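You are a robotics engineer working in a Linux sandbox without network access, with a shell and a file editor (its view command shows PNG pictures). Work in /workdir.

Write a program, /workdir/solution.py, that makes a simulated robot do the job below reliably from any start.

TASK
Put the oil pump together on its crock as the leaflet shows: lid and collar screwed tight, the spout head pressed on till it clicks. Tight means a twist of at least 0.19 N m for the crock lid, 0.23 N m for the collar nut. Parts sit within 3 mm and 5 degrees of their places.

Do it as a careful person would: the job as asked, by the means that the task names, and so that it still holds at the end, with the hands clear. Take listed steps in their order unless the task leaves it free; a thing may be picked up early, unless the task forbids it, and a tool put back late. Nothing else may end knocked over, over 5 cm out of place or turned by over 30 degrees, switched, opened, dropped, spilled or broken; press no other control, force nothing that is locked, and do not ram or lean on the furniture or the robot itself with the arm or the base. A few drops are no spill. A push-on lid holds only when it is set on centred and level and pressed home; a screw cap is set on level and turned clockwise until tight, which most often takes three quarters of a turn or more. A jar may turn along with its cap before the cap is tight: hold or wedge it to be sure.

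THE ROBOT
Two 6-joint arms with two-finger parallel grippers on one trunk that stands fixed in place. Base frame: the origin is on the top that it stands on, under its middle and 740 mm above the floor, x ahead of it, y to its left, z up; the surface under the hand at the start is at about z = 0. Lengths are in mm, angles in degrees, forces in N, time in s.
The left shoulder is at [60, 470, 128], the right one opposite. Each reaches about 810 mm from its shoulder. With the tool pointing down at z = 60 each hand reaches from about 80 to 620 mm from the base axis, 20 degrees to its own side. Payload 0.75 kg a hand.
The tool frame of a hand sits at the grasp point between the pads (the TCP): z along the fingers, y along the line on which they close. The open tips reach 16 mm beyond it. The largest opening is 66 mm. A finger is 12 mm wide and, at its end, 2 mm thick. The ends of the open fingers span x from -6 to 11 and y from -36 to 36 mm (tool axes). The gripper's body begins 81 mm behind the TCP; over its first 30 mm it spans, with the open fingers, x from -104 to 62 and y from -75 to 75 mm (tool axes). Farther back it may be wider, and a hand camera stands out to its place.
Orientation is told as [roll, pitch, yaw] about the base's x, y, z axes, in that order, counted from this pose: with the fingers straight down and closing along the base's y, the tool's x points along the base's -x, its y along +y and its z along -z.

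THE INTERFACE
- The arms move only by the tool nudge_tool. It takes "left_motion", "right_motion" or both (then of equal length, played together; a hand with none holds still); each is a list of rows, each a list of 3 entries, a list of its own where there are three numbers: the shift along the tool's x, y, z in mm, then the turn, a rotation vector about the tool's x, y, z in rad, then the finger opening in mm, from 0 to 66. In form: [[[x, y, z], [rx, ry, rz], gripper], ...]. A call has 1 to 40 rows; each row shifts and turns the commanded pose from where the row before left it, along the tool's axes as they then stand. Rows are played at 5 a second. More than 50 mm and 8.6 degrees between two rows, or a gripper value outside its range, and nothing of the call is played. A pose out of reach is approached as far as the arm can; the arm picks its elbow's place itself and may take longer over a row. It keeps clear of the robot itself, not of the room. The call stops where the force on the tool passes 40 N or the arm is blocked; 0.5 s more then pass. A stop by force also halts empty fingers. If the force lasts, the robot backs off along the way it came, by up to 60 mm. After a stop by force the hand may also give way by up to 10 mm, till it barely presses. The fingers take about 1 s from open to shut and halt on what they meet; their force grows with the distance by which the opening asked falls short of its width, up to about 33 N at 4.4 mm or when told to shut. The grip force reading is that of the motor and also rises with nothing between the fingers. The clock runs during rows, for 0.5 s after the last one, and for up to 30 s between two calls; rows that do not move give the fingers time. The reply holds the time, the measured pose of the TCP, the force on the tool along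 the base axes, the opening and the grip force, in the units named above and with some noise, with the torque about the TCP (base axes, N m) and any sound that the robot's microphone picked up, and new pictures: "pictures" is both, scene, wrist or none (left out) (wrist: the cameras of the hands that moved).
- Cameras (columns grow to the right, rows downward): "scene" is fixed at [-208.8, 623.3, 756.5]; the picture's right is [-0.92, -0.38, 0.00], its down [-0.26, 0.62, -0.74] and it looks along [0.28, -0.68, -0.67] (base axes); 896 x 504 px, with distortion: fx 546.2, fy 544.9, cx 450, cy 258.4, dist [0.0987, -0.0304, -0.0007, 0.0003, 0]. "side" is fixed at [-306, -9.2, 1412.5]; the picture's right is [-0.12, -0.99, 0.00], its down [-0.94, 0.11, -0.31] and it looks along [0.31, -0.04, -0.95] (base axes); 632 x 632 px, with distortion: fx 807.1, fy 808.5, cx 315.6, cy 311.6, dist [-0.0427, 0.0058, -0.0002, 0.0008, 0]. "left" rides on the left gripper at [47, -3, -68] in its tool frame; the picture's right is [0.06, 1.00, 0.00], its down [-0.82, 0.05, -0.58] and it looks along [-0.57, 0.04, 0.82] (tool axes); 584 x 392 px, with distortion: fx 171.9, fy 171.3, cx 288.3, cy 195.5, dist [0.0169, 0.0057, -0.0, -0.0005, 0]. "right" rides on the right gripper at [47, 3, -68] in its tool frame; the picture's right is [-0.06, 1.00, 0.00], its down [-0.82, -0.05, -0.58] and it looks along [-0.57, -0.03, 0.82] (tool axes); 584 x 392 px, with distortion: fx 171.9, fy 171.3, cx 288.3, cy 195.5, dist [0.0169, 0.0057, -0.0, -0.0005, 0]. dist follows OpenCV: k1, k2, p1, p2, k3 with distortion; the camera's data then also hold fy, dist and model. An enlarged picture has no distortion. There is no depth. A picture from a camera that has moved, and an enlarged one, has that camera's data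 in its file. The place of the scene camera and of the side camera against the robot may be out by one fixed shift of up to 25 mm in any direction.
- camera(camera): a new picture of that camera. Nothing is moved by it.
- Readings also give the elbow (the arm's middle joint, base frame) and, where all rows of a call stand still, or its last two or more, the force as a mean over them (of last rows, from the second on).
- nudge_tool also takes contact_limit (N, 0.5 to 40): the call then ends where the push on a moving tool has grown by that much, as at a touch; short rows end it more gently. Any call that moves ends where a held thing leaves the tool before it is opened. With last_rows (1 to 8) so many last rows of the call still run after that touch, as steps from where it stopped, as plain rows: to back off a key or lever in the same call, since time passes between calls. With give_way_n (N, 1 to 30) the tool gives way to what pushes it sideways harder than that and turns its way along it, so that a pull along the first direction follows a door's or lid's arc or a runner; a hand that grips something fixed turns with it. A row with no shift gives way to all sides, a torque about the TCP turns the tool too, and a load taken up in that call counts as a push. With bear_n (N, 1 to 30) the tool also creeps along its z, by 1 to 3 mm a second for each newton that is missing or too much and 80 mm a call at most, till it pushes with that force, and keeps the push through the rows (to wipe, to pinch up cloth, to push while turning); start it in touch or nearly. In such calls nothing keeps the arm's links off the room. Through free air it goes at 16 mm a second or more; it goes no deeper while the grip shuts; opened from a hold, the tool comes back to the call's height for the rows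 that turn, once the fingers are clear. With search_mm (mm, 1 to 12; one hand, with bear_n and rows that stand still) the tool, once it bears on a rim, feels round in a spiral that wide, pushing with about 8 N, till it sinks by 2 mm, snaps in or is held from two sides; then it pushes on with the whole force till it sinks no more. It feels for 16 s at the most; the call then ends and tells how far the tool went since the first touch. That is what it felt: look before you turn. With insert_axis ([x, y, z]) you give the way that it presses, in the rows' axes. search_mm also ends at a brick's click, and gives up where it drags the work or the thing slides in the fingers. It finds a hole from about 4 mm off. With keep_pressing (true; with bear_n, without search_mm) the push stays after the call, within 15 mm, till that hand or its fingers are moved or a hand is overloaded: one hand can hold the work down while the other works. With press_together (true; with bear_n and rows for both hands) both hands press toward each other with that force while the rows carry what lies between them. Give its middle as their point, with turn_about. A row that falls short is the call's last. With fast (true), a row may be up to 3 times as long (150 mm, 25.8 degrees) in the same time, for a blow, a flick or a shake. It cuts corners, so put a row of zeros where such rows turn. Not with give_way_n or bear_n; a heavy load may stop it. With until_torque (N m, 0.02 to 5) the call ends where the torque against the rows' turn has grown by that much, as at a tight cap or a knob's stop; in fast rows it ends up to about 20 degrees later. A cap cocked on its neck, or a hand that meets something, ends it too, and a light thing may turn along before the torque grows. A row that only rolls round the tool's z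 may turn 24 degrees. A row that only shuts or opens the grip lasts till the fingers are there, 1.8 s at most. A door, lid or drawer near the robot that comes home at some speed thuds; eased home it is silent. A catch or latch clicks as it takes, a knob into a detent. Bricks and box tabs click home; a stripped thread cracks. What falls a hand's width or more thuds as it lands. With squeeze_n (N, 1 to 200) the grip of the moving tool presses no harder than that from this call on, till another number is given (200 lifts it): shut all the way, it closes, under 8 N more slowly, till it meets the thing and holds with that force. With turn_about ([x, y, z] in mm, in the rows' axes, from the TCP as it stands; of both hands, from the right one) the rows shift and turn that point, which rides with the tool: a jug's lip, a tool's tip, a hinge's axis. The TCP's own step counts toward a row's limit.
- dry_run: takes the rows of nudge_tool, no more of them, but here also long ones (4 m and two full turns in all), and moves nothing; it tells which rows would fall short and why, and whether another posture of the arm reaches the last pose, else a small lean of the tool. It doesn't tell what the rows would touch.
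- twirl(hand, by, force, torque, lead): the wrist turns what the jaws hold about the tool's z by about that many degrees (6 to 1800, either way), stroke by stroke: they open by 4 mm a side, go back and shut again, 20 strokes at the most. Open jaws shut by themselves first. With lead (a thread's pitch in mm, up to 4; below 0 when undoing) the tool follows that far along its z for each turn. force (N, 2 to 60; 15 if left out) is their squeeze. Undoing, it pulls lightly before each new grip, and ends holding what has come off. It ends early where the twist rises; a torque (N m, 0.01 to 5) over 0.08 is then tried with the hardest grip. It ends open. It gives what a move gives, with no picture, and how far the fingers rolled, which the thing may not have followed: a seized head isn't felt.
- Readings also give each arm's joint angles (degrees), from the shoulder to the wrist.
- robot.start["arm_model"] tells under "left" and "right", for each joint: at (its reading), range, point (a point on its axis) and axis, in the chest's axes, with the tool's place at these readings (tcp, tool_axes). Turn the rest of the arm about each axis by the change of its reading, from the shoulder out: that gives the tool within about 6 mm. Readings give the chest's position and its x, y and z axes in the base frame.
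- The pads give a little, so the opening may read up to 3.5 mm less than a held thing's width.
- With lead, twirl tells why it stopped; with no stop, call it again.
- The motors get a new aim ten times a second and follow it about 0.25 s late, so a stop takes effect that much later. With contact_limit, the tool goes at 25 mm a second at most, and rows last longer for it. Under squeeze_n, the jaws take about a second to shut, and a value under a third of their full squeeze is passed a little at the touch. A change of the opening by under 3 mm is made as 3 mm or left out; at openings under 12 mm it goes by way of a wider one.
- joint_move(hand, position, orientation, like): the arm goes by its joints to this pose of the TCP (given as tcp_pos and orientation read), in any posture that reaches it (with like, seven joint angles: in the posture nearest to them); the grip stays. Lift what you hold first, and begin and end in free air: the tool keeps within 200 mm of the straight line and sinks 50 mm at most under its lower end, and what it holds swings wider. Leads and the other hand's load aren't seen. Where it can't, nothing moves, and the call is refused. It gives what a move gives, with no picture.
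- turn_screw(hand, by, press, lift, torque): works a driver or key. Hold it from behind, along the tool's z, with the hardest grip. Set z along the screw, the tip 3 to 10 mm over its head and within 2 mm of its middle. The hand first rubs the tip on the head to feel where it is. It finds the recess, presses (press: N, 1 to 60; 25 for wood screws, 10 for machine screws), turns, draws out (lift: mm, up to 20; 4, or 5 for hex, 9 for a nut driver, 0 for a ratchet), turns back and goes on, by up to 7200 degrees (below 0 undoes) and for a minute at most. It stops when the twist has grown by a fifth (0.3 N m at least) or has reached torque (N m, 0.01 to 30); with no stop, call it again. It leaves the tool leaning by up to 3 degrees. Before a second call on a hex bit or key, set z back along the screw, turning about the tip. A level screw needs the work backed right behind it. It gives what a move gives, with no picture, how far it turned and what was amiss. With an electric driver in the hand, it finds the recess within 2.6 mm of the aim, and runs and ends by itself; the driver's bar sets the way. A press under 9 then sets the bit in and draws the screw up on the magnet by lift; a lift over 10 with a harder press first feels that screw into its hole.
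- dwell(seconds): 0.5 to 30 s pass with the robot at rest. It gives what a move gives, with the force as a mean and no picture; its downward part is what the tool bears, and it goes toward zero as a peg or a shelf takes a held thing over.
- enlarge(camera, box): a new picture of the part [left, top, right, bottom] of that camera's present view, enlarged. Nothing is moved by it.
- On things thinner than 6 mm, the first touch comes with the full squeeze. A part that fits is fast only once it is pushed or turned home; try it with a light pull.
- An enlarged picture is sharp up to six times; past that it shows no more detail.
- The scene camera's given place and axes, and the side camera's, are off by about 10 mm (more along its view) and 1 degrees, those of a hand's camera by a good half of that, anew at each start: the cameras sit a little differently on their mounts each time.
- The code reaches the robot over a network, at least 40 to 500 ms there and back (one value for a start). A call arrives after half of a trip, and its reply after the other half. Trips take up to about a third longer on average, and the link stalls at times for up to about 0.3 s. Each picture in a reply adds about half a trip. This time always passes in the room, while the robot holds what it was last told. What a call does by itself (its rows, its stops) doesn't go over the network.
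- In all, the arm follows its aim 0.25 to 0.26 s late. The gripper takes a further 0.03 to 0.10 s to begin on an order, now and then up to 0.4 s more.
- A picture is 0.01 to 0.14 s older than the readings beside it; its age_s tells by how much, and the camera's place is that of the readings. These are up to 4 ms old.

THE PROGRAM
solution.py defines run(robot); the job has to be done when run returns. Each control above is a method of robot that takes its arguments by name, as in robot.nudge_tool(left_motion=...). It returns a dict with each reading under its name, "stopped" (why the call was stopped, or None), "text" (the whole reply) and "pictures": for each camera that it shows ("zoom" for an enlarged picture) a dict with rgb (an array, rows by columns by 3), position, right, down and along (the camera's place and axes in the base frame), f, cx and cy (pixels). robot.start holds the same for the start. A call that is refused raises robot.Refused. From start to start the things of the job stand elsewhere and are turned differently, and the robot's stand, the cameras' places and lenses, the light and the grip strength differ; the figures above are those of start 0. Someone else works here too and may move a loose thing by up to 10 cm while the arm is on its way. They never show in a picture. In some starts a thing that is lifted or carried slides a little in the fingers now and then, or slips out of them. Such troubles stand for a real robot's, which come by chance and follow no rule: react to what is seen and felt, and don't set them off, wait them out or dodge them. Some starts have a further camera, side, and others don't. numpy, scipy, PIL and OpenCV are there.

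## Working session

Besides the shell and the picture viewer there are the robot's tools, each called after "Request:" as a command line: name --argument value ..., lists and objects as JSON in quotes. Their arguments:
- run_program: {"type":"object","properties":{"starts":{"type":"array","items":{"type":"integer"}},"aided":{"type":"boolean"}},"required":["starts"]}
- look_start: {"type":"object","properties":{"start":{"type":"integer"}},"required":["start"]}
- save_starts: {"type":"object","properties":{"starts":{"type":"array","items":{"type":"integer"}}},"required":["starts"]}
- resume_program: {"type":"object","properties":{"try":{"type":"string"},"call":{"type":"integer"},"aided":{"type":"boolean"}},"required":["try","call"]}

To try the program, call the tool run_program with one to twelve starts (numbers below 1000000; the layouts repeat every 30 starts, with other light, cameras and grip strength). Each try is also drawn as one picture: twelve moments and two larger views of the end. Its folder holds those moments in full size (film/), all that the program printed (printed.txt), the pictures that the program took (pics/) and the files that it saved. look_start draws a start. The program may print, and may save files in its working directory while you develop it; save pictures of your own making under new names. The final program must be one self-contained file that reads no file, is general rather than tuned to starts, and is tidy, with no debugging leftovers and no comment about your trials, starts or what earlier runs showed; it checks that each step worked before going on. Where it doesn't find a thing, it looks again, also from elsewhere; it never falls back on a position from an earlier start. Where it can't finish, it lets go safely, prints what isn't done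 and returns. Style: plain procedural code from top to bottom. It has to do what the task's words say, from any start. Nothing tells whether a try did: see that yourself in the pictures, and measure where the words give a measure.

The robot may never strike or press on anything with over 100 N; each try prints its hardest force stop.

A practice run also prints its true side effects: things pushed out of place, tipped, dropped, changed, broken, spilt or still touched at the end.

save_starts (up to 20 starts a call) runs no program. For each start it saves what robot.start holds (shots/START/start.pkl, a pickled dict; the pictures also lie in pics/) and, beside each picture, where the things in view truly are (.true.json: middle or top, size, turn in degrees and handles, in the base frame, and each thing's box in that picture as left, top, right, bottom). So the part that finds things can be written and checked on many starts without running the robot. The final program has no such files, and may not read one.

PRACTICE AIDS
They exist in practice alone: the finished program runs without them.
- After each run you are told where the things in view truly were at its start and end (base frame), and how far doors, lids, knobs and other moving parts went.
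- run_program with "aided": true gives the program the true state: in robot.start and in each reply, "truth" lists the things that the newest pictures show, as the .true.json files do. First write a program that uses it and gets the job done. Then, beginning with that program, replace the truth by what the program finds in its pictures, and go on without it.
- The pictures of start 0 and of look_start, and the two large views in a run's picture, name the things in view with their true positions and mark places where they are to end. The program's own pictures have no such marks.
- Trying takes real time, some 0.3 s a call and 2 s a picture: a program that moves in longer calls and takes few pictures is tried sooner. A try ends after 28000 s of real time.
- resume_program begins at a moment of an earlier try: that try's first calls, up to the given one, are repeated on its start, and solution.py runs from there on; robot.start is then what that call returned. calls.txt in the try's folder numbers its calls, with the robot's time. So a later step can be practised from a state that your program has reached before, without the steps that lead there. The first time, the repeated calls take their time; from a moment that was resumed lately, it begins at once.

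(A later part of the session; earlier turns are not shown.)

```bash
cd /workdir && cat src/j_build.py
```

```text
# ---------------------------------------------------------------- setting parts on and making them fast

def aim(world, arm, name):
    """Brings the held part just over its opening, by looking at both together; gives its pose there."""
    load, things, base = arm["load"], world["things"], STEPS[name][1]
    things.update({part: seat_of(world, part) for part in world["stack"][1:]})
    price, goal = plan_entry(world, arm, name, load["held"])
    if price > HOPELESS:
        raise Mishap(f"the {name} sits badly in the fingers")
    travel(world, arm, shifted(beside(name, goal, load["held"]), 10 * UP) @ inverse(load["held"]))
    for first in (True, False, False, False, False):
        settle(world, arm, beside(name, goal, load["held"]) if first else goal, load["held"], 3 if first else 1, 3)
        view = look_at(world, arm, np.vstack([around(name, load_pose(arm), 6), around(*showing(world)[-1], 6)]))
        before = load["held"]
        see_load(arm, view)
        hiders = [(name, load_pose(arm))]
        if first and not fit_stack(world, view, [5, 4, 3, 2, 1], hiders):
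            world["stack seen by"] = None
            raise Mishap("the crock is not where it was")
        if first or name in ON_GREEN:
            deviations = [1.5, 1.5, 0.01, 0.5, 0.5, 1] if base == "rod" else [0.01] * 3 + [1, 1, 0.5]
            things[base] = refit([view], [(base, things[base])], things[base], deviations, [3, 2, 1, 0.5],
                                 hiders + showing(world, base))[0] @ things[base]
        goal = frame(mouth_for(world, name) + HOVER * UP, goal[:3, :3])
        slide = np.linalg.norm((load["held"] - before)[:3, 3])
        if not first and slide < 1.5:
            break
    if slide > 4:
        raise Mishap(f"the {name} does not keep still in the fingers")
    settle(world, arm, goal, load["held"], 0.5, 2)
    return goal


def lowest_pose(world, arm, name, goal):
    """The lowest pose on the crock's axis to which a held part can go with the fingers clear of the stack."""
    fingers = np.vstack([finger_points(arm["load"]["width"]), finger_points(arm["load"]["opening"])])
    for height in range(STEPS[name][0] + 4, 220):
        pose = frame(on_axis(world, height), goal[:3, :3])
        points = carry(pose @ inverse(arm["load"]["held"]), fingers)
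        if min(off_thing(points, *thing).min() for thing in showing(world)) > 4:
            break
    return pose


def insert(world, arm, name):
    """Lowers the held part into or over its opening as far as it goes; where it catches, aims anew."""
    for aside in [np.zeros(3)] * 2 + [1.2 * heading(degrees) for degrees in (0, 180, 90, 270)]:
        goal = shifted(aim(world, arm, name), aside)
        lowest, held = shifted(lowest_pose(world, arm, name, goal), aside), arm["load"]["held"]
        entered = shifted(goal, max(lowest[2, 3] - goal[2, 3], -HOVER - (28 if name == "collar" else 8)) * UP)
        if glide(world, arm, goal, entered, held, 2.5) and entered[2, 3] > lowest[2, 3] + 1:
            glide(world, arm, entered, lowest, held, 3 if name in TWIST else 5)
        if load_pose(arm)[2, 3] < max(mouth_for(world, name)[2] - STEPS[name][2], lowest[2, 3] + 4):
            return
        print(f"The {name} caught on its way in; aiming again.")
        rise(world, arm, goal[2, 3] + 8 - load_pose(arm)[2, 3])
    raise Mishap(f"the {name} does not go in")


def grip_pose(name, position, yaw):
    """The tool's pose for holding an upright part from straight above."""
    height, depth, _, _ = PINCHES[name][0]
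    return tool_down(position + (height + depth) * UP, yaw)


def regrip(world, arm, name, tool, clear):
    """Takes hold of a part of the stack, coming down to this pose of the tool from so far above it."""
    move(world, arm, backed(tool, clear + 4))
    settle(world, arm, backed(tool, clear), TOOL, 1.5, 3)
    glide(world, arm, backed(tool, clear), tool, TOOL, 3)
    settle(world, arm, tool, TOOL, 0.6, 1.2)
    set_grip(world, arm, 0, SQUEEZE[name])
    check_grip(arm, name, PINCHES[name][0][2])


def bear_down(world, arm, force, count):
    play(world, {arm["name"]: pause(arm, count)}, bear_n=force, insert_axis=(-true_tool(arm)[2, :3]).tolist())


def ease_off(world, arm, height):
    """Ends a push: takes the force off, opens the fingers and lifts the hand."""
    bear_down(world, arm, 1, 8)
    set_grip(world, arm, 66)
    lift_off(world, arm, height)


def screw(world, arm, degrees, **options):
    """Rolls the hand clockwise while it presses down; gives the twist against it and whether it was stopped."""
    count = int(np.ceil(degrees / 4))
    rows = [row(step([0, 0, degrees / count, 0, 0, 0]), 0)] * count
    reply = play(world, {arm["name"]: rows + pause(arm, 1)}, **options)
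    return -np.array(reply[arm["name"] + "_torque"]) @ true_tool(arm)[:3, 2], reply["stopped"]


def stroke_left(arm):
    return 168 + arm["side"] * arm["joints"][5]


def tighten(world, arm, wanted, force, floor):
    """Turns on in small steps, bearing down to keep the crock still; tells whether the twist came with the grip sound."""
    twists, begin = [0.0], true_tool(arm)
    while len(twists) < 16 and stroke_left(arm) > 3:
        twist, stopped = screw(world, arm, np.clip((wanted - twists[-1]) / 0.07, 1, 4), bear_n=force)
        twists.append(twist)
        if stopped or true_tool(arm)[2, 3] < floor or np.hypot(*miss(arm, begin, TOOL)[3:5]) > 3:
            break
        if np.mean(twists[-2:]) >= wanted:
            return True
        if len(twists) > 7 and np.mean(twists[-2:]) < np.mean(twists[-7:-5]) + 0.02:
            break
    return False


def screw_on(world, arm, name):
    """Screws a part that sits on its thread until it is tight.

    It is gripped anew whenever the wrist is wound up or the hand has strayed. The twist that the part turns freely with
    stands for the wrist's own friction. The hand bears down less where the fingers slide, more where nothing holds."""
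    over, clear, drags, force, margin = off_seat(world, name)[5], 30, [0.06], BEARING[name], 0.08
    floor = grip_pose(name, on_axis(world, STEPS[name][0] - 6), 0)[2, 3]
    for _ in range(12):
        position = on_axis(world, STEPS[name][0] + max(over, 0))
        tool = grip_pose(name, position, outward(arm, position) + 160)
        regrip(world, arm, name, tool, clear)
        tight, stroke = False, stroke_left(arm)
        while not tight and stroke_left(arm) > 20 and np.linalg.norm(miss(arm, tool, TOOL)[3:]) < 5:
            twist, stopped = screw(world, arm, min(stroke_left(arm) - 12, 52), bear_n=5, until_torque=0.1)
            drag, height = np.clip(np.median(drags), 0.03, 0.12), true_tool(arm)[2, 3]
            if stopped or twist > drag + 0.12:
                tight = tighten(world, arm, drag + TWIST[name] + margin, force, floor)
                force = np.clip(force + (-2 if height - true_tool(arm)[2, 3] > 2.5 else 2), 6, 18)
                margin = max(margin - 0.01, 0.04)
            else:
                drags.append(twist)
        over -= PITCH[name] * (stroke - stroke_left(arm)) / 360
        drift = (true_tool(arm) - tool)[:3, 3] * [1, 1, 0]
        strayed = np.linalg.norm(drift) > 2.5
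        move_stack(world, frame(strayed * drift))
        clear = 30 if tight or strayed else 6
        ease_off(world, arm, clear + 5)
        if tight:
            return
        if strayed:
            if not is_on_stack(world, arm, name):
                raise Mishap(f"the {name} came off its thread")
            over = off_seat(world, name)[5]
    raise Mishap(f"the {name} does not get tight")


def press_on(world, arm, name):
    """Presses the gripped part straight down and lets go: the spout head ever harder till it clicks, others lightly."""
    for force in range(8, 27, 3) if name == "spout" else (4, 6):
        if not world["clicked"]:
            bear_down(world, arm, force, 10)
    ease_off(world, arm, 35)


def set_straight(world, arm, name):
    """Takes hold of a part that sits badly on the stack and sets it straight."""
    pose = world["things"][name]
    yaw = SPOUT_YAW if name == "spout" else bearing(pose[:3, 0])
    grip = min((grip_pose(name, np.zeros(3), spin) for spin in (0, 180)), key=lambda grip: strain(arm, pose @ grip))
    regrip(world, arm, name, pose @ grip, 30)
    straight = frame(np.r_[on_axis(world, 0)[:2], pose[2, 3]], turn([0, 0, yaw]))
    held = inverse(true_tool(arm)) @ pose
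    if abs(wrap(yaw - bearing(pose[:3, 0]))) > 10:
        move(world, arm, straight @ inverse(held))
    settle(world, arm, straight, held, 0.7, 2)


# ---------------------------------------------------------------- the job

def explore(world):
    """Calibrates the arms and makes a first map of the table."""
    views = survey(world)
    calibrate(world, views)
    balance_colours(world, views)
    things = world["things"]
    middle = (things["blue"][:3, 3] + things["green"][:3, 3]) / 2
    things["leaflet"] = search(world, views, "leaflet", middle + [170, 0, 0], 200, {})[0]
    for hand, names in (("left", ON_BLUE), ("right", ON_GREEN)):
        maps = {}
        for name in names:
            things[name] = search(world, views_of(views, hand), name, things[BOARD_OF[hand]][:3, 3], 260, maps)[0]
    things["crock"] = search(world, views, "crock", middle, 200, {})[0]
    world["last seen"] = {name: centre_of(name, things[name]) for name in STEPS} | {"crock": middle * [1, 1, 0]}


def mount(world, name):
    """Does one step of the leaflet, or what is left of it."""
    arm = arm_for(world, name, world["last seen"][name])
    at_stack = np.hypot(*(world["last seen"][name] - world["last seen"]["crock"])[:2]) < 50
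    if not (at_stack and name in world["things"] and is_on_stack(world, arm, name)):
        if world["stack seen by"] != arm["name"]:
            see_stack(world, arm)
        arm = fetch(world, name)
        world["clicked"] = False
        insert(world, arm, name)
        if name == "spout":
            press_on(world, arm, unload(world, arm))
        else:
            let_go(world, arm)
        if not is_on_stack(world, arm, name):
            raise Mishap(f"the {name} did not stay where it was put")
    if name in TWIST or not is_home(world, name):
        if name in TWIST:
            screw_on(world, arm, name)
        else:
            set_straight(world, arm, name)
            press_on(world, arm, name)
        if not (is_on_stack(world, arm, name) and is_home(world, name)):
            raise Mishap(f"the {name} does not sit right")
    world["things"][name] = seat_of(world, name)


def back_off(world):
    """Gets both hands empty and clear of things."""
    for arm in world["arms"].values():
        if arm["load"]:
            rise(world, arm, 30)
            put_down(world, arm, arm["load"]["home"])
        elif arm["grip"] < 66 or true_tool(arm)[2, 3] < 230:
            set_grip(world, arm, min(max(arm["grip"], arm["width"] + 16), 66))
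            lift_off(world, arm, 35)


def retire(world):
    for arm in world["arms"].values():
        if arm["load"]:
            raise Mishap(f"the {arm['load']['name']} is still in the hand")
        park(world, arm)


def persist(world, task, *arguments):
    """Tries a task a few times, backing off after each mishap; tells whether it worked."""
    for count in range(6):
        try:
            if count:
                back_off(world)
            task(world, *arguments)
            return True
        except (Mishap, world["robot"].Refused) as mishap:
            print(f"Mishap: {mishap}.")
    return False


def new_world(robot):
    return {"robot": robot, "arms": {hand: make_arm(robot.start, hand) for hand in SIDE}, "things": {}, "last seen": {},
            "stack": ["crock"], "stack seen by": None, "tried": [], "clicked": False}


def run(robot):
    world, to_do = new_world(robot), list(STEPS)
    if persist(world, explore):
        while to_do and persist(world, mount, to_do[0]):
            to_do.pop(0)
    persist(world, retire)
    print("Not done: " + ", ".join(to_do) + "." if to_do else "The pump is put together.")
```

```bash
cd /workdir && cat src/b_view.py src/c_shapes.py
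```

```text
# ---------------------------------------------------------------- pictures

def camera_pose(picture):
    return frame(picture["position"], pointing(picture["along"], picture["right"]))


def make_view(picture, arm=None):
    """A picture with its lens and, from a hand's camera, the arm's state when it was taken."""
    view = {"rgb": picture["rgb"], "given": camera_pose(picture), "maps": {},
            "focal": np.array([picture["f"], picture.get("fy", picture["f"])], float),
            "centre": np.array([picture["cx"], picture["cy"]], float), "dist": picture.get("dist"),
            "arm": arm, "width": None, "slack": np.zeros(6)}
    if arm is not None:
        view["joints"] = joints_for(arm, view["given"] @ inverse(arm["mount"]), arm["joints"])
        view["width"], view["read"] = arm["width"], arm["read"]
    return view


def camera_on_tool(arm):
    return arm["mount"] @ step(arm["mount_error"])


def eye_pose(view):
    """The calibrated pose of a view's camera."""
    if view["arm"] is None:
        return view["given"] @ step(view["slack"])
    return true_tool(view["arm"], view["joints"] + view["slack"]) @ camera_on_tool(view["arm"])


def project(view, points):
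    """The pixels of points that are given in the camera's frame."""
    xy = points[..., :2] / np.maximum(points[..., 2:], 1.0)
    if view["dist"] is not None:
        k1, k2, p1, p2, k3 = view["dist"]
        x, y = xy[..., 0], xy[..., 1]
        r2 = np.minimum(x * x + y * y, 2.0 if view["arm"] is None else 5.0)
        xy = xy * (1 + r2 * (k1 + r2 * (k2 + r2 * k3)))[..., None] + np.stack(
            [2 * p1 * x * y + p2 * (r2 + 2 * x * x), p1 * (r2 + 2 * y * y) + 2 * p2 * x * y], -1)
    return xy * view["focal"] + view["centre"]


def blurred(image, blur):
    return cv2.GaussianBlur(image, (0, 0), blur) if blur else image


def ramp(values, low, high):
    return np.clip((values - low) / (high - low), 0, 1).astype(np.float32)


def free_map(view):
    """1 where the picture shows the room, 0 where the hand's own fingers are."""
    free = np.ones(view["rgb"].shape[:2], np.uint8)
    if view["width"] is not None:
        tool = inverse(camera_on_tool(view["arm"]))
        for sign in (-1, 1):
            corners = (FINGER + [0, view["width"] / 2, 0]) * [1, sign, 1]
            pixels = project(dict(view, dist=None), carry(tool, corners))
            cv2.fillConvexPoly(free, cv2.convexHull(np.clip(pixels, -9000, 9000).astype(np.int32)), 0)
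    return cv2.erode(free, np.ones((7, 7)), borderValue=0).astype(np.float32)


def log_map(view):
    return np.log(np.arange(15, 271, dtype=np.float32))[view["rgb"]]


def colour_map(view, kind):
    """How much each pixel looks like the given kind of surface, from 0 to 1."""
    red, green, blue = cv2.split(blurred(log_map(view), 0.8) - view["arm"]["cast"])
    if kind == "green":
        return ramp(green - red, -0.15, 0.3) * ramp(green - blue, -0.05, 0.1)
    if kind == "blue":
        return ramp(blue - red, -0.25, 0.45) * ramp(blue - green, -0.15, 0.05)
    if kind == "red":
        return ramp(red - green, 0.35, 0.7)
    if kind == "grey":
        return ramp(np.abs(red - blue) + np.abs(2 * green - red - blue), 0.32, 0.08)
    return (np.float32(5.6) - np.maximum(np.maximum(red, green), blue)) / 2


def grain_map(view):
    """The direction and the strength of the edge at each pixel, as the three entries of a tensor."""
    dx, dy = (cv2.Sobel(blurred(log_map(view), 0.8), -1, *order) / 8 for order in ((1, 0), (0, 1)))
    tensor = np.stack([dx * dx, dx * dy, dy * dy], -1).sum(2)
    return tensor * (free_map(view) / (tensor[..., 0] + tensor[..., 2] + 0.05 ** 2))[..., None]


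def sample(view, kind, pixels, blur=0.0):
    """A map of a picture at these pixels, zero outside it; the last map of each kind is kept, in 16 bits."""
    if view["maps"].get(kind, [None])[0] != blur:
        maker = {"free": free_map, "log": log_map, "grain": grain_map}.get(kind)
        view["maps"][kind] = blur, np.int16(4096 * blurred(maker(view) if maker else colour_map(view, kind), blur))
    image, count = view["maps"][kind][1], pixels.size // 2
    grid = np.pad(np.float32(np.clip(pixels, -9, 9999)).reshape(-1, 2), ((0, 256 - count % 256), (0, 0)))
    values = cv2.remap(image, grid.reshape(-1, 256, 2), None, cv2.INTER_LINEAR).reshape(len(grid), -1)
    return values[:count].reshape(pixels.shape[:-1] + image.shape[2:]) / np.float32(4096)


# ---------------------------------------------------------------- outlines of the things

def lathe(profile, faint=()):
    """A solid of revolution from its section (radius, height); the circles in faint show no edge."""
    profile = np.array(profile, float)
    inside = np.zeros((int(profile[:, 1].max() * 4) + 9, int(profile[:, 0].max() * 4) + 5), np.uint8)
    cv2.fillPoly(inside, [np.round((profile + [0, 1]) * 64).astype(np.int32)], 1, shift=4)
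    inside = cv2.erode(inside, np.ones((3, 3), np.uint8), borderType=cv2.BORDER_REPLICATE) > 0
    drums = [(max(r0, r1), z0, z1) for (r0, z0), (r1, z1) in zip(profile, profile[1:]) if z1 > z0]
    return {"kind": "lathe", "profile": profile, "faint": faint, "inside": inside, "drums": drums, "cue": "log",
            "bounds": profile.max(0), "size": float(np.hypot(2 * profile[:, 0].max(), profile[:, 1].max()))}


def hidden_by(shape, points, eye):
    """Which points lie behind or in a solid of revolution; all in the solid's frame."""
    way = unit(eye - points)
    nearest = np.maximum(-((points - [0, 0, shape["profile"][:, 1].max() / 2]) * way).sum(1) - shape["size"] / 2, 0)
    distance = nearest[:, None] + np.r_[np.arange(0.8, 6, 0.8), np.arange(6, shape["size"], 2.0)]
    ray = points[:, None] + way[:, None] * distance[..., None]
    rows, columns = shape["inside"].shape
    row = np.clip((ray[..., 2] * 4 + 4.5).astype(int), 0, rows - 1)
    column = np.clip((np.hypot(ray[..., 0], ray[..., 1]) * 4 + 0.5).astype(int), 0, columns - 1)
    return shape["inside"][row, column].any(1)


def lathe_outline(shape, eye, gap):
    """The circles and the flanks of a solid of revolution that can be seen from the eye."""
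    profile, points, tangents = shape["profile"], [], []
    for index, (radius, height) in enumerate(profile):
        if radius > 0 and index not in shape["faint"]:
            around = np.linspace(0, 2 * np.pi, max(16, int(2 * np.pi * radius / gap)), endpoint=False)
            points.append(np.c_[radius * np.cos(around), radius * np.sin(around), height + 0 * around])
            tangents.append(np.c_[-np.sin(around), np.cos(around), 0 * around])
    for (r0, z0), (r1, z1) in zip(profile[:-1], profile[1:]):
        if z1 - z0 < 2:
            continue
        cosine = (r0 + (r1 - r0) / (z1 - z0) * (eye[2] - z0)) / (np.hypot(eye[0], eye[1]) + 1e-6)
        if abs(cosine) < 1:
            count = max(1, int((z1 - z0) / gap * np.hypot(*unit(eye - [0, 0, z0])[:2])))
            for sign in (-1, 1):
                out = heading(bearing(eye) + sign * np.degrees(np.arccos(cosine)))
                along = (r1 - r0) * out + (z1 - z0) * UP
                points.append(r0 * out + z0 * UP + np.outer((np.arange(count) + 0.5) / count, along))
                tangents.append(np.tile(unit(along), (count, 1)))
    points, tangents = np.vstack(points), np.vstack(tangents)
    seen = ~hidden_by(shape, points, eye)
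    return points[seen], tangents[seen]


def board_outline(shape, eye, gap):
    """A board's outline against the table, counterclockwise; its edges are rounded."""
    points, tangents = [], []
    for index in range(4):
        out, along = heading(90 * index), heading(90 * index + 90)
        half, length = shape["half"][index % 2] - BOARD_ROUNDING, shape["half"][1 - index % 2] - 6
        height = BOARD_ROUNDING if eye @ out > half else BOARD_TOP - BOARD_ROUNDING
        middle = half * out + height * UP
        middle = middle + BOARD_ROUNDING * unit(np.cross(along, eye - middle))
        steps = np.arange(-length, length, 2 * gap)
        points.append(middle + np.outer(steps, along))
        tangents.append(np.tile(along, (len(steps), 1)))
    return np.vstack(points), np.vstack(tangents)


def along_lines(lines, gap):
    """Points and directions along straight lines, each given by its two ends."""
    counts = [max(1, int(np.linalg.norm(end - begin) / gap)) for begin, end in lines]
    return (np.vstack([begin + np.outer((np.arange(n) + 0.5) / n, end - begin) for (begin, end), n in zip(lines, counts)]),
            np.vstack([np.tile(unit(end - begin), (n, 1)) for (begin, end), n in zip(lines, counts)]))


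def finger_outline(shape, gap):
    """The edges of both fingers that the hand's camera sees against the room, counterclockwise."""
    corners = FINGER + [0, shape["width"] / 2, 0]
    chain = np.array([0.6 * corners[2] + 0.4 * corners[6], corners[2], corners[0], corners[1],
                      0.6 * corners[1] + 0.4 * corners[5]])
    mirrored = chain[::-1] * [1, -1, 1]
    return along_lines(list(zip(chain[:-1], chain[1:])) + list(zip(mirrored[:-1], mirrored[1:])), gap)


def leaflet_outline(shape, gap):
    """The foot of the leaflet's face and the lower part of its sides."""
    left, right = np.array([[0, shape["half"], 0], [0, -shape["half"], 0.0]])
    return along_lines([(left + 0.4 * shape["rise"], left), (left, right), (right, right + 0.4 * shape["rise"])], gap)


def ball_outline(shape, eye, gap):
    """The rim of a disc that faces the eye."""
    radius, height = shape["disc"]
    axes = pointing(eye - height * UP, [1, 0.1, 0])
    rim = np.array([heading(degrees) for degrees in range(0, 360, 12)])
    return height * UP + radius * rim @ axes.T, np.cross(UP, rim) @ axes.T


def tube_outline(shape, eye, gap):
    """The flanks of the spout's tube."""
    lines = []
    for begin, end in zip(shape["tube"][:-1], shape["tube"][1:]):
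        aside = shape["bore"] * unit(np.cross(end - begin, eye - begin))
        lines += [(begin + aside, end + aside), (end - aside, begin - aside)]
    points, tangents = along_lines(lines, gap)
    seen = ~hidden_by(shape, points, eye)
    return points[seen], tangents[seen]


def outline(shape, eye, gap):
    """Points on a thing's visible edges and the edges' directions, in the thing's frame."""
    if shape["kind"] == "board":
        return board_outline(shape, eye, gap)
    if shape["kind"] == "fingers":
        return finger_outline(shape, gap)
    if shape["kind"] == "leaflet":
        return leaflet_outline(shape, gap)
    if shape["kind"] == "ball":
        return ball_outline(shape, eye, gap)
    parts = [lathe_outline(shape, eye, gap)] + ([tube_outline(shape, eye, gap)] if "tube" in shape else [])
    return np.vstack([part[0] for part in parts]), np.vstack([part[1] for part in parts])


# ---------------------------------------------------------------- fitting outlines to pictures

def edge_profiles(view, shape, seen_at, reach, hiders=()):
    """The edge strength across a thing's outline, as far as reach (mm) to either side of it.

    The hiders are shapes that may be in front of it, with their poses in its frame."""
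    eye = inverse(seen_at)[:3, 3]
    pixel = np.linalg.norm(eye) / view["focal"][0]
    points, tangents = outline(shape, eye, max(1.0, 4 * pixel, reach / 3))
    local = carry(seen_at, points)
    pixels = project(view, local)
    keep = (local[:, 2] > 15) & (sample(view, "free", pixels) > 0.99)
    for other, other_at in hiders:
        keep[keep] = ~hidden_by(other, carry(inverse(other_at), points[keep]), carry(inverse(other_at), eye))
    if keep.sum() < 6:
        return None
    points, tangents, local, pixels = points[keep], tangents[keep], local[keep], pixels[keep]
    motion = np.stack([project(view, local + 0.1 * axis) - pixels for axis in seen_at[:3, :3].T], 1) * 10
    along = unit(np.einsum("nk,nkj->nj", tangents, motion))
    across = np.c_[-along[:, 1], along[:, 0]]
    pull = np.einsum("nkj,nj->nk", motion, across)
    scale = np.median(np.linalg.norm(pull, axis=1))
    spacing = max(0.5, max(reach * scale, 3.0) / 12)
    offsets = np.arange(-25, 26) * spacing
    blur = 0.8 * 2 ** np.round(np.log2(max(spacing, 1.0)))
    lines = pixels[:, None] + across[:, None] * offsets[:, None]
    values = sum(sample(view, shape["cue"], lines + shift * along[:, None], blur) for shift in (-1.7, 0, 1.7)) / 3
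    change = values[:, 2:] - values[:, :-2]
    strength = np.linalg.norm(change, axis=2) if change.ndim == 3 else np.maximum(-0.3 * change, 0)
    strength *= sample(view, "free", lines)[:, 1:-1] > 0.99
    before, peak, after = strength[:, :-2], strength[:, 1:-1], strength[:, 2:]
    is_peak = (peak > before) & (peak >= after) & (before > 0) & (after > 0)
    places = offsets[2:-2] + spacing * 0.5 * (before - after) / np.minimum(before - 2 * peak + after, -1e-9) * is_peak
    return {"jacobian": np.c_[np.radians(np.cross(points, pull)), pull], "places": places, "pixels": pixels,
            "worth": is_peak * peak ** 2 / (peak ** 2 + 0.035 ** 2), "spread": max(reach * scale, 1.2),
            "noise": max(0.5, 0.15 * scale, 0.2 * reach * scale), "points": points, "across": across}


def nearest_edges(edges, moved, spread):
    """For each outline point, the place and the weight of the edge that suits it best."""
    weights = edges["worth"] * np.exp(-0.5 * ((edges["places"] - moved[:, None]) / spread) ** 2)
    rows, best = np.arange(len(moved)), weights.argmax(1)
    return edges["places"][rows, best], weights[rows, best]


def fit_edges(pairs, place, deviations, reaches, values=None):
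    """Finds the values with which the things' outlines lie on the pictures' edges.

    pairs lists (view, shape, hiders), and place(values) gives each shape's pose in its view's
    camera. The values are drawn toward zero by their standard deviations. Returns the values
    and, for each pair, the share of the outline that found an edge and the count of its points."""
    deviations = np.asarray(deviations, float)
    values = np.zeros(len(deviations)) if values is None else values.copy()
    for reach in reaches:
        poses = place(values)
        back = [inverse(pose) for pose in poses]
        slopes = np.zeros((len(pairs), 6, len(values)))
        for index in range(len(values)):
            moved = np.array(back) @ np.array(place(values + 1e-3 * (np.arange(len(values)) == index)))
            slopes[:, :3, index] = np.degrees(moved[:, [2, 0, 1], [1, 2, 0]]) * 1e3
            slopes[:, 3:, index] = moved[:, :3, 3] * 1e3
        found = [edge_profiles(view, shape, pose, reach * shape.get("closeness", 1), hiders)
                 for (view, shape, hiders), pose in zip(pairs, poses)]
        change, support = np.zeros(len(values)), np.zeros((len(pairs), 2))
        for narrowing in (1.0, 0.85, 0.7, 0.6, 0.5, 0.5):
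            matrix, vector = np.diag(deviations ** -2), -values / deviations ** 2
            for index, (edges, slope) in enumerate(zip(found, slopes)):
                if edges is not None:
                    jacobian = edges["jacobian"]
                    places, weights = nearest_edges(edges, jacobian @ (slope @ change), edges["spread"] * narrowing)
                    support[index] = weights.mean(), len(weights)
                    weighted = jacobian.T * weights / edges["noise"] ** 2
                    matrix += slope.T @ (weighted @ jacobian) @ slope
                    vector += slope.T @ (weighted @ places)
            change = np.linalg.solve(matrix, vector)
        values += change
    place(values)
    return values, support


def share_found(support):
    """The share of all outline points of a fit that found an edge."""
    return support[:, 0] @ support[:, 1] / (support[:, 1].sum() + 5)


# ---------------------------------------------------------------- the things and the gripper

BOARD_TOP, BOARD_ROUNDING = 8.0, 1.5
FINGER = np.array([[8.5, 0, 16], [-1.4, 0, 16], [8.5, 1.56, 16], [-1.4, 1.56, 16],
                   [22.7, 0, -55], [-14, 0, -55], [22.7, 33.1, -55], [-14, 33.1, -55]])
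SHAPES = {
    "blue": {"kind": "board", "half": (130, 100), "cue": "blue", "colour": (-0.25, 0.01, 0.24), "holders": []},
    "green": {"kind": "board", "half": (120, 90), "cue": "green", "colour": (-0.15, 0.18, -0.03),
              "holders": [(-50, -40, 16.5, 20), (65, 45, 16.5, 18), (-50, 45, 11, 11.5), (65, -40, 20.5, 30)]},
    "leaflet": {"kind": "leaflet", "half": 210, "rise": np.array([134.0, 0, 265]), "depth": 193, "cue": "log",
                "bounds": (60, 0)},
    "crock": lathe([(0, 0), (54, 0), (54, 3), (58, 5), (58, 82), (55.2, 89.2), (45.8, 92.8), (46.2, 106), (44.2, 108),
                    (40, 108), (39, 89.5), (50, 80), (50, 10), (0, 10)], (1, 2, 11, 12)),
    "lid": lathe([(47, 0), (51, 0), (51.3, 14.4), (50.9, 17.5), (27.2, 18), (26.9, 33), (20.5, 32.5), (20.6, 44.9),
                  (19.6, 46), (17.4, 46), (17.7, 36), (17, 12), (47, 12)], (0, 11, 12)),
    "collar": lathe([(21.9, 0), (25, 0), (25.2, 22.5), (8.2, 22.5), (6.6, 20.7), (6.6, 18.9), (8.2, 17.7), (21, 17.7),
                     (21, 1.1)], (7,)),
    "barrel": lathe([(0, 0), (12.6, 0), (15.6, 4), (15.6, 112.5), (20, 112.5), (20, 120), (13.7, 120), (12.4, 116),
                     (12.4, 10), (0, 10)], (8,)),
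    "rod": lathe([(0, 0), (12, 0), (12, 6), (12, 9), (12, 14), (6, 14), (6, 92), (4.5, 95), (0, 95)]),
    "spring": lathe([(9.9, 1), (11.5, 1), (11.5, 51), (9.9, 51)], (0,)),
    "ball": dict(lathe([(0, 0), (6.4, 2.6), (9, 9), (6.4, 15.4), (0, 18)]), kind="ball", cue="grey", disc=(6.5, 12)),
    "spout": dict(lathe([(0, 0), (17.7, 0), (17.7, 13.8), (22, 20), (22, 29), (18, 33), (0, 33)]),
                  tube=np.array([[22, 0, 24], [69.7, 0, 24], [79.4, 0, 9.2]]), bore=4.3),
}
# At rest, the ball's rim mirrors the table and only the grey disc inside it stands out; in the fingers its rim shows.
SHAPES["held ball"] = dict(SHAPES["ball"], cue="log", disc=(9, 9))

# The parts in the leaflet's order: the height at which each ends up, what it goes into or over, and how far it must
# have gone past the top of that before it is let go, if the fingers can follow so far.
STEPS = {"lid": (94, "crock", 3.5), "barrel": (28, "lid", 25), "ball": (31, "barrel", 25), "spring": (52, "barrel", 25),
         "rod": (104, "barrel", 25), "collar": (131, "rod", 56), "spout": (185, "rod", 2.5)}
TWIST, PITCH, BEARING = {"lid": 0.19, "collar": 0.23}, {"lid": 4, "collar": 3}, {"lid": 16, "collar": 10}
# The least score with which a part counts as seen, loose on the table and on the stack.
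SEEN_LOOSE = {"lid": 0.62, "barrel": 0.65, "ball": 0.4, "spring": 0.72, "rod": 0.7, "collar": 0.66, "spout": 0.8}
SEEN_STACKED = {"lid": 0.42, "barrel": 0.35, "rod": 0.47, "collar": 0.55, "spout": 0.48}
SQUEEZE = {"lid": 200, "barrel": 22, "ball": 12, "spring": 20, "rod": 25, "collar": 200, "spout": 200}
ON_BLUE, ON_GREEN = ("spout", "lid", "collar"), ("barrel", "rod", "spring", "ball")
INSIDE = ("ball", "spring")
SPOUT_YAW = 179
HOVER = 7

# The ways in which a thing may rest: its roll, its pitch, the height of its middle and the yaws worth trying.
ALL_ROUND = range(0, 360, 10)
RESTS = {
    "leaflet": [(0, 0, 0, range(-30, 31, 2))],
    "crock": [(0, 0, 54, [0])],
    "lid": [(0, 0, 23, [0]), (0, 30, 45, range(0, 360, 20)), (0, 90, 51, ALL_ROUND), (0, 137, 30.6, ALL_ROUND)],
    "lid on the crock": [(0, 0, 117, [0])],
    "collar": [(0, 0, 11, [0]), (180, 0, 11, [0]), (0, 90, 25, range(0, 180, 10))],
    "ball": [(0, 0, 9, [0])],
    "barrel": [(0, 0, 60, [0]), (0, 88, 15, ALL_ROUND)],
    "rod": [(0, 0, 47.5, [0]), (0, 94, 9, ALL_ROUND)],
    "spring": [(0, 0, 25.5, [0]), (0, 90, 11.5, range(0, 180, 10))],
    "spout": [(0, 0, 16.5, ALL_ROUND), (180, 0, 16.5, ALL_ROUND), (80, 0, 20, ALL_ROUND), (-80, 0, 20, ALL_ROUND)],
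}


def middle_of(name):
    return frame(SHAPES[name]["bounds"][1] / 2 * UP)


def centre_of(name, pose):
    return (pose @ middle_of(name))[:3, 3]


def top_of(name, pose):
    return carry(pose, SHAPES[name]["bounds"][1] * UP)


def is_lying(pose):
    return pose[2, 2] < 0.8


def end_for_end(name):
    return middle_of(name) @ step([180, 0, 0, 0, 0, 0]) @ inverse(middle_of(name))


def around(name, pose, margin=0):
    """Points that enclose a thing with a margin."""
    radius, height = SHAPES[name]["bounds"]
    ring = np.array([(radius + margin) * heading(degrees) for degrees in range(0, 360, 30)])
    return carry(pose, np.vstack([ring + z * UP for z in np.linspace(0, height, 5)] + [SHAPES[name].get("tube", ring)]))


def off_drum(points, radius, bottom, top):
    """The distance of points from an upright cylinder; below zero inside it."""
    out = np.hypot(points[..., 0], points[..., 1]) - radius
    over = np.maximum(points[..., 2] - top, bottom - points[..., 2])
    return np.hypot(np.maximum(out, 0), np.maximum(over, 0)) + np.minimum(np.maximum(out, over), 0)


def off_line(points, begin, end):
    share = np.clip((points - begin) @ (end - begin) / np.sum((end - begin) ** 2), 0, 1)
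    return np.linalg.norm(points - begin - share[..., None] * (end - begin), axis=-1)


def off_thing(points, name, pose):
    """The distance of points from a thing."""
    shape, local = SHAPES[name], carry(inverse(pose), points)
    x, y, z = np.moveaxis(local, -1, 0)
    if shape["kind"] == "board":
        gaps = [np.maximum(np.maximum(abs(x) - shape["half"][0], abs(y) - shape["half"][1]), z - BOARD_TOP)]
        gaps += [off_drum(local - [hx, hy, 0], radius, 0, top) for hx, hy, radius, top in shape["holders"]]
    elif shape["kind"] == "leaflet":
        front = local @ unit(np.cross(shape["rise"], [0, 1, 0]))
        gaps = [np.max([front, abs(y) - shape["half"], x - shape["depth"], z - shape["rise"][2]], 0)]
    else:
        gaps = [off_drum(local, *drum) for drum in shape["drums"]]
    if "tube" in shape:
        gaps += [off_line(local, *ends) - shape["bore"] for ends in zip(shape["tube"], shape["tube"][1:])]
    return np.min(gaps, 0)


def off_robot(points, spread=0):
    """The distance of points from the camera mast and the arms' bases, these made wider by spread."""
    gaps = [off_drum(points, 50, 0, 60), off_line(points, np.zeros(3), np.array([-330.0, 0, 1200])) - 30]
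    for side in (-1, 1):
        local = points - [60, 470 * side, 0]
        gaps += [off_drum(local, 100 + spread, 0, 42 + spread), off_drum(local, 52 + spread, 0, 120 + spread)]
    return np.min(gaps, 0)
```

```bash
cd /workdir && cat src/d_calib.py src/d_find.py; cat full.py | head -150
```

```text
# ---------------------------------------------------------------- calibration

BOARD_OF = {"left": "blue", "right": "green"}


def views_of(views, hand):
    return [view for view in views if view["arm"]["name"] == hand]


def rough_board(views, name):
    """The place on the table where a board's colour fills its rectangle best."""
    xs, ys = np.arange(-200, 600, 5.0), np.arange(-650, 650, 5.0)
    colour = table_map(views, name, xs, ys, BOARD_TOP).real
    colour = (colour / (np.percentile(colour, 98) + 0.01) - 0.4).astype(np.float32)
    patch = np.stack(np.broadcast_arrays(np.arange(-165, 166, 5)[None], np.arange(-165, 166, 5)[:, None], 0), -1)
    best = (-np.inf, None)
    for yaw in range(-90, 90, 3):
        inside = (np.abs((patch @ turn([0, 0, yaw]))[..., :2]) < SHAPES[name]["half"]).all(-1)
        _, score, _, (column, row) = cv2.minMaxLoc(cv2.filter2D(colour, -1, np.float32(inside / inside.sum())))
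        if score > best[0]:
            best = (score, frame([xs[column], ys[row], 0], turn([0, 0, yaw])))
    return best[1]


def finger_view(views):
    """The fingers against a plain ground: the brighter end of what each pixel showed in these views."""
    rgb = np.sort([view["rgb"] for view in views], axis=0)[int(0.7 * len(views))]
    shape = {"kind": "fingers", "cue": "dark", "width": np.mean([view["width"] for view in views])}
    return dict(views[0], rgb=rgb, maps={}, width=None), shape


def remove_bias(arm, views):
    """Parts the fixed error of the tool's position readings from the camera's given place on the tool."""
    matrix = np.vstack([np.c_[view["read"][:3, :3], -np.eye(3)] for view in views] + [0.3 * np.eye(6)[3:]])
    gaps = np.concatenate([(view["given"] - view["read"])[:3, 3] for view in views] + [np.zeros(3)])
    arm["mount"][:3, 3], bias = np.linalg.lstsq(matrix, gaps, rcond=None)[0].reshape(2, 3)
    arm["bias"], arm["read"] = arm["bias"] + bias, shifted(arm["read"], -bias)
    for view in views:
        view["joints"] = joints_for(arm, view["given"] @ inverse(arm["mount"]), view["joints"])


def calibrate(world, views):
    """Finds each arm's joint offsets, its camera's seat and the boards from the survey's pictures."""
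    arms = list(world["arms"].values())
    for arm in arms:
        arm["offsets"] = np.zeros(6)
        remove_bias(arm, views_of(views, arm["name"]))
    fingers = [finger_view(views_of(views, arm["name"])) for arm in arms]
    for arm, (view, shape) in zip(arms, fingers):
        def place_camera(values):
            arm["mount_error"] = values
            return [inverse(camera_on_tool(arm))]
        fit_edges([(view, shape, ())], place_camera, [0.4] * 3 + [5] * 3, [12, 8, 5, 3, 2, 1, 0.5])
    for view in views:
        view["maps"] = {}
    boards = {name: rough_board(views_of(views, hand), name) for hand, name in BOARD_OF.items()}

    def place(values):
        for arm, part in zip(arms, values[6:30].reshape(2, 12)):
            arm["offsets"], arm["mount_error"] = part[:6], part[6:]
        for (name, pose), (yaw, x, y) in zip(boards.items(), values[:6].reshape(2, 3)):
            world["things"][name] = pose @ step([0, 0, yaw, x, y, 0])
        for view, slack in zip(views, values[30:].reshape(-1, 6)):
            view["slack"] = slack
        eyes = [inverse(eye_pose(view)) for view in views]
        return [eye @ world["things"][name] for eye in eyes for name in boards] + [inverse(camera_on_tool(arm)) for arm in arms]

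    pairs = [(view, SHAPES[name], ()) for view in views for name in boards]
    pairs += [(view, dict(shape, closeness=0.1), ()) for view, shape in fingers]
    deviations = np.r_[[5, 30, 30] * 2, [0.5, 0.7, 0.7, 2.5, 1.5, 2.5, 0.5, 0.5, 0.5, 5, 5, 5] * 2]
    values = np.r_[np.zeros(6), np.ravel([(np.zeros(6), arm["mount_error"]) for arm in arms])]
    values, _ = fit_edges(pairs, place, deviations, [35, 28, 20, 12, 8, 5, 3, 2], values)
    deviations = np.r_[deviations, [0.1, 0.1, 0.1, 0.2, 0.2, 0.2] * len(views)]
    _, support = fit_edges(pairs, place, deviations, [2, 1.5, 1, 0.7], np.r_[values, np.zeros(6 * len(views))])
    if share_found(support[:-2]) < 0.35:
        raise Mishap("the boards are not seen well enough to calibrate the arms")


def balance_colours(world, views):
    """Finds the colour cast of each hand's camera from the board on its side."""
    for hand, name in BOARD_OF.items():
        spots = carry(world["things"][name], [(x, y, BOARD_TOP) for x in range(-90, 91, 30) for y in range(-60, 61, 30)])
        colour = np.median(mean_over(views_of(views, hand), "log", spots), 0)
        world["arms"][hand]["cast"] = np.float32(colour - colour.mean() - SHAPES[name]["colour"])
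    for view in views:
        view["maps"] = {}


# ---------------------------------------------------------------- finding things

CELL, STOREY = 2.0, 5.0


def refit(views, parts, about, deviations, reaches, hiders=()):
    """Fits things, given as (name, pose), to these views as one body; gives its move and the share of edges found.

    The deviations are those of a turn and a shift of the frame about."""
    pairs, seen_at = [], []
    for view in views:
        eye = inverse(eye_pose(view))
        for name, pose in parts:
            others = [(SHAPES[other], inverse(pose) @ at) for other, at in [*parts, *hiders] if other != name]
            pairs.append((view, SHAPES[name], others))
            seen_at.append((eye @ about, inverse(about) @ pose))
    values, support = fit_edges(pairs, lambda values: [eye @ step(values) @ pose for eye, pose in seen_at], deviations, reaches)
    return about @ step(values) @ inverse(about), share_found(support)


def mean_over(views, kind, points):
    """The mean of a layer at these points of the room, over the views that show them."""
    total, count = 0, 0
    for view in views:
        local = carry(inverse(eye_pose(view)), points)
        pixels = project(view, local)
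        seen = sample(view, "free", pixels) * (local[..., 2] > 20)
        if kind == "grain":
            uu, uv, vv = np.moveaxis(sample(view, kind, pixels, 1.3), -1, 0)
            du, dv = (np.gradient(pixels[..., k], axis=1) + 1j * np.gradient(pixels[..., k], axis=0) for k in (0, 1))
            size = uu * abs(du) ** 2 + 2 * uv * (du * dv.conj()).real + vv * abs(dv) ** 2
            values = (uu * du * du + 2 * uv * du * dv + vv * dv * dv) / (size + 1e-6) * (uu + vv)
        else:
            values = sample(view, kind, pixels)
        total, count = total + seen.T * values.T, count + seen.T
    return (total / (count + (0.7 if kind == "grain" else 0.01))).T


def table_map(views, kind, xs, ys, height):
    """A map from above at this height. In that of the grain, an edge is a complex number of twice its angle."""
    return mean_over(views, kind, np.stack(np.broadcast_arrays(xs[None], ys[:, None], height), -1)).astype(np.complex64)


def pattern(name, pose):
    """What a thing shows from above, as points with weights: its edges, and its colour against the ground around it."""
    shape = SHAPES[name]
    local, tangents = outline(shape, carry(inverse(pose), pose[:3, 3] + 400 * UP), shape["bounds"][0] / 5)
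    points, tangents = carry(pose, local), tangents @ pose[:3, :3].T
    turns = -(tangents[:, 0] - 1j * tangents[:, 1]) ** 2
    if shape["kind"] == "leaflet":
        outward = np.cross(tangents, np.cross(pose[:3, :3] @ shape["rise"], pose[:3, 1]))
        inner, outer = points - 10 * unit(outward), points + 10 * unit(outward)
    else:
        ways = np.array([heading(degrees) for degrees in range(0, 360, 20)])
        corners = points[(points @ ways.T).argmax(0)] + 7 * ways
        outer = np.vstack([corners + share * (np.roll(corners, 1, 0) - corners) for share in (0, 0.33, 0.67)])
        axis = np.where(np.hypot(local[:, :1], local[:, 1:2]) < shape["bounds"][0] + 1, local * UP, local * [1, 0, 1])
        inner = carry(pose, 0.6 * local + 0.4 * axis)[::3]
    colour = "red" if name == "spout" else "grey"
    return [("grain", points, turns / abs(turns).sum()), (colour, inner, np.full(len(inner), 0.4 / len(inner))),
            (colour, outer, np.full(len(outer), -0.4 / len(outer)))]


def off_others(world, points, name):
    """The distance of points from the robot and from all things but the boards and the named one with what is on it."""
    own = world["stack"] if name in world["stack"] else [name]
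    return np.min([off_robot(points)] + [off_thing(points, other, pose) for other, pose in world["things"].items()
                                         if other not in own and SHAPES[other]["kind"] != "board"], 0)


def candidates(world, views, name, rest, near, reach, maps):
    """The two poses of one way of resting, within reach of a place on the table, that suit the views best."""
    roll, pitch, height, yaws = rest
    poses = [frame((ground + height) * UP, turn([0, 0, yaw]) @ turn([roll, pitch, 0])) @ inverse(middle_of(name))
             for yaw in yaws for ground in ([0] if name in ("leaflet", "crock") else [0, BOARD_TOP])]
    border, size = int((250 if name == "leaflet" else 100) / CELL), int(2 * reach / CELL)
    xs, ys = (near[k] - reach + CELL * np.arange(-border, size + border) for k in (0, 1))
    scores = np.zeros((len(poses), size, size), np.float32)
    for pose, score in zip(poses, scores):
        for kind, points, weights in pattern(name, pose):
            for (x, y, z), weight in zip(np.round(points / [CELL, CELL, STOREY]).astype(int), weights.astype(np.complex64)):
                if (kind, z, border) not in maps:
                    maps[kind, z, border] = table_map(views, kind, xs, ys, z * STOREY)
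                score += (weight * maps[kind, z, border][border + y:, border + x:][:size, :size]).real
    places = np.stack(np.broadcast_arrays(xs[None, border:-border], ys[border:-border, None], 0), -1)
    best = scores.max(0) - (off_others(world, places + height * UP, name) < 5) - remoteness(places, near)
    for _ in range(2):
        column, line = cv2.minMaxLoc(best)[3]
        cv2.circle(best, (column, line), 9, -9, -1)
        yield shifted(poses[scores[:, line, column].argmax()], places[line, column])


def remoteness(points, near):
    """What counts against a find that lies far from where the thing was looked for."""
    return np.maximum(np.linalg.norm((points - near)[..., :2], axis=-1) - 150, 0) / 1000


def ground_under(world, point):
    """The height of what a thing stands on at this place."""
    on_board = min(off_thing(np.r_[point[:2], 0], name, world["things"][name]) for name in BOARD_OF.values()) < 4.5
    return BOARD_TOP if on_board else 0.0


def misplaced(world, name, pose):
    """What counts against a find that floats, or that reaches into the table or a board."""
    points = carry(pose, [radius * heading(degrees) + height * UP
                          for radius, height in SHAPES[name].get("profile", [(0, 0)]) for degrees in range(0, 360, 20)])
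    return abs(np.min([points[:, 2]] + [off_thing(points, board, world["things"][board]) for board in BOARD_OF.values()])) / 100


def fit_coil(world, view, pose):
    """Fits a lying spring by the close-set glints of its turns, as its flanks only mirror the table.

    The picture is laid on a plane a little above its axis, since the side nearer the camera looms larger."""
    near, steps, radius = centre_of("spring", pose), np.arange(-60, 60.1, 0.5), SHAPES["spring"]["bounds"][0]
    height = ground_under(world, near) + radius + 3
    grid = np.stack(np.broadcast_arrays(near[0] + steps[None], near[1] + steps[:, None], height), -1)
    coil = mean_over([view], "log", grid)[..., 2].astype(np.float32)
    for operation, size in ((cv2.MORPH_TOPHAT, 7), (cv2.MORPH_CLOSE, 11), (cv2.MORPH_OPEN, 15)):
        coil = cv2.morphologyEx(coil, operation, cv2.getStructuringElement(cv2.MORPH_ELLIPSE, (size, size)))
    coil = ramp(coil, 0.1, 0.3)
    weights = 1e-9 + coil * (np.linalg.norm(grid - grid.reshape(-1, 3)[blurred(coil, 20).argmax()], axis=-1) < 42)
    centre = np.average(grid.reshape(-1, 3), 0, weights.ravel())
    axis = np.linalg.eigh(np.cov(grid.reshape(-1, 3).T, aweights=weights.ravel()))[1][:, -1]
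    yaw = bearing(axis) + 180 * (axis @ pose[:3, 2] < 0)
    beyond = (np.abs(((grid - centre) @ turn([0, 0, yaw]))[..., :2]) - [26, 8]).max(-1)
    stations = np.linspace(-19, 19, 11)
    grounds = np.array([ground_under(world, centre + station * heading(yaw)) for station in stations])
    level, slope = min(((grounds - slope * stations).max() + abs(slope), slope) for slope in np.linspace(-0.3, 0.3, 13))
    pose = frame(np.r_[centre[:2], level + radius], pointing(heading(yaw) + slope * UP, UP))
    return 0.12 + coil[beyond < 0].mean() - coil[abs(beyond - 5) < 5].mean(), pose @ inverse(middle_of("spring"))


def fit_resting(world, views, name, pose, reaches):
    """Fits a thing that rests somewhere; gives a score and its pose. One that can only be level is held to the ground."""
    if name == "leaflet":
        deviations = [0.01, 0.01, 3, 8, 8, 1]
    elif name == "spring" and is_lying(pose):
        deviations, centre = [0.01, 0.01, 4, 5, 5, 0.1], centre_of(name, pose)
        centre[2] = ground_under(world, centre) + SHAPES[name]["bounds"][0]
        pose = frame(centre, pointing(pose[:3, 2] * [1, 1, 0], UP)) @ inverse(middle_of(name))
    elif name in ("lid", "collar", "spout") or angle(pose[:3, 2], UP) > 8:
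        deviations = [4, 4, 4, 5, 5, 2]
    else:
        deviations = [0.01, 0.01, 0.01, 5, 5, 0.1]
        pose = frame(np.r_[pose[:2, 3], 0 if name == "crock" else ground_under(world, pose[:3, 3])])
    change, support = refit(views, [(name, pose)], frame(centre_of(name, pose)), deviations, reaches)
    pose = change @ pose
    contrast = sum(mean_over(views, kind, points) @ weights for kind, points, weights in pattern(name, pose)[1:])
    return support + contrast, pose


def search(world, views, name, near, reach, maps):
    """The poses that a thing may have within reach of a place on the table, the likeliest first."""
    rests = RESTS["lid on the crock" if name == "lid" and name in world["stack"] else name]
    found = [fit_resting(world, views, name, pose, [8, 6, 6, 4, 4, 3, 2, 1.5])
             for rest in rests for pose in candidates(world, views, name, rest, near, reach, maps)]
    found.sort(key=lambda entry: remoteness(entry[1][:3, 3], near) + misplaced(world, name, entry[1]) - entry[0])
    return [pose for _, pose in found]
import sys; sys.path.insert(0,'/workdir')
import dev, lib
from dev import *
def run(robot):
    hooks()
    try: lib.run(robot)
    except Exception: log(traceback.format_exc()); print(traceback.format_exc()[-900:])
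```

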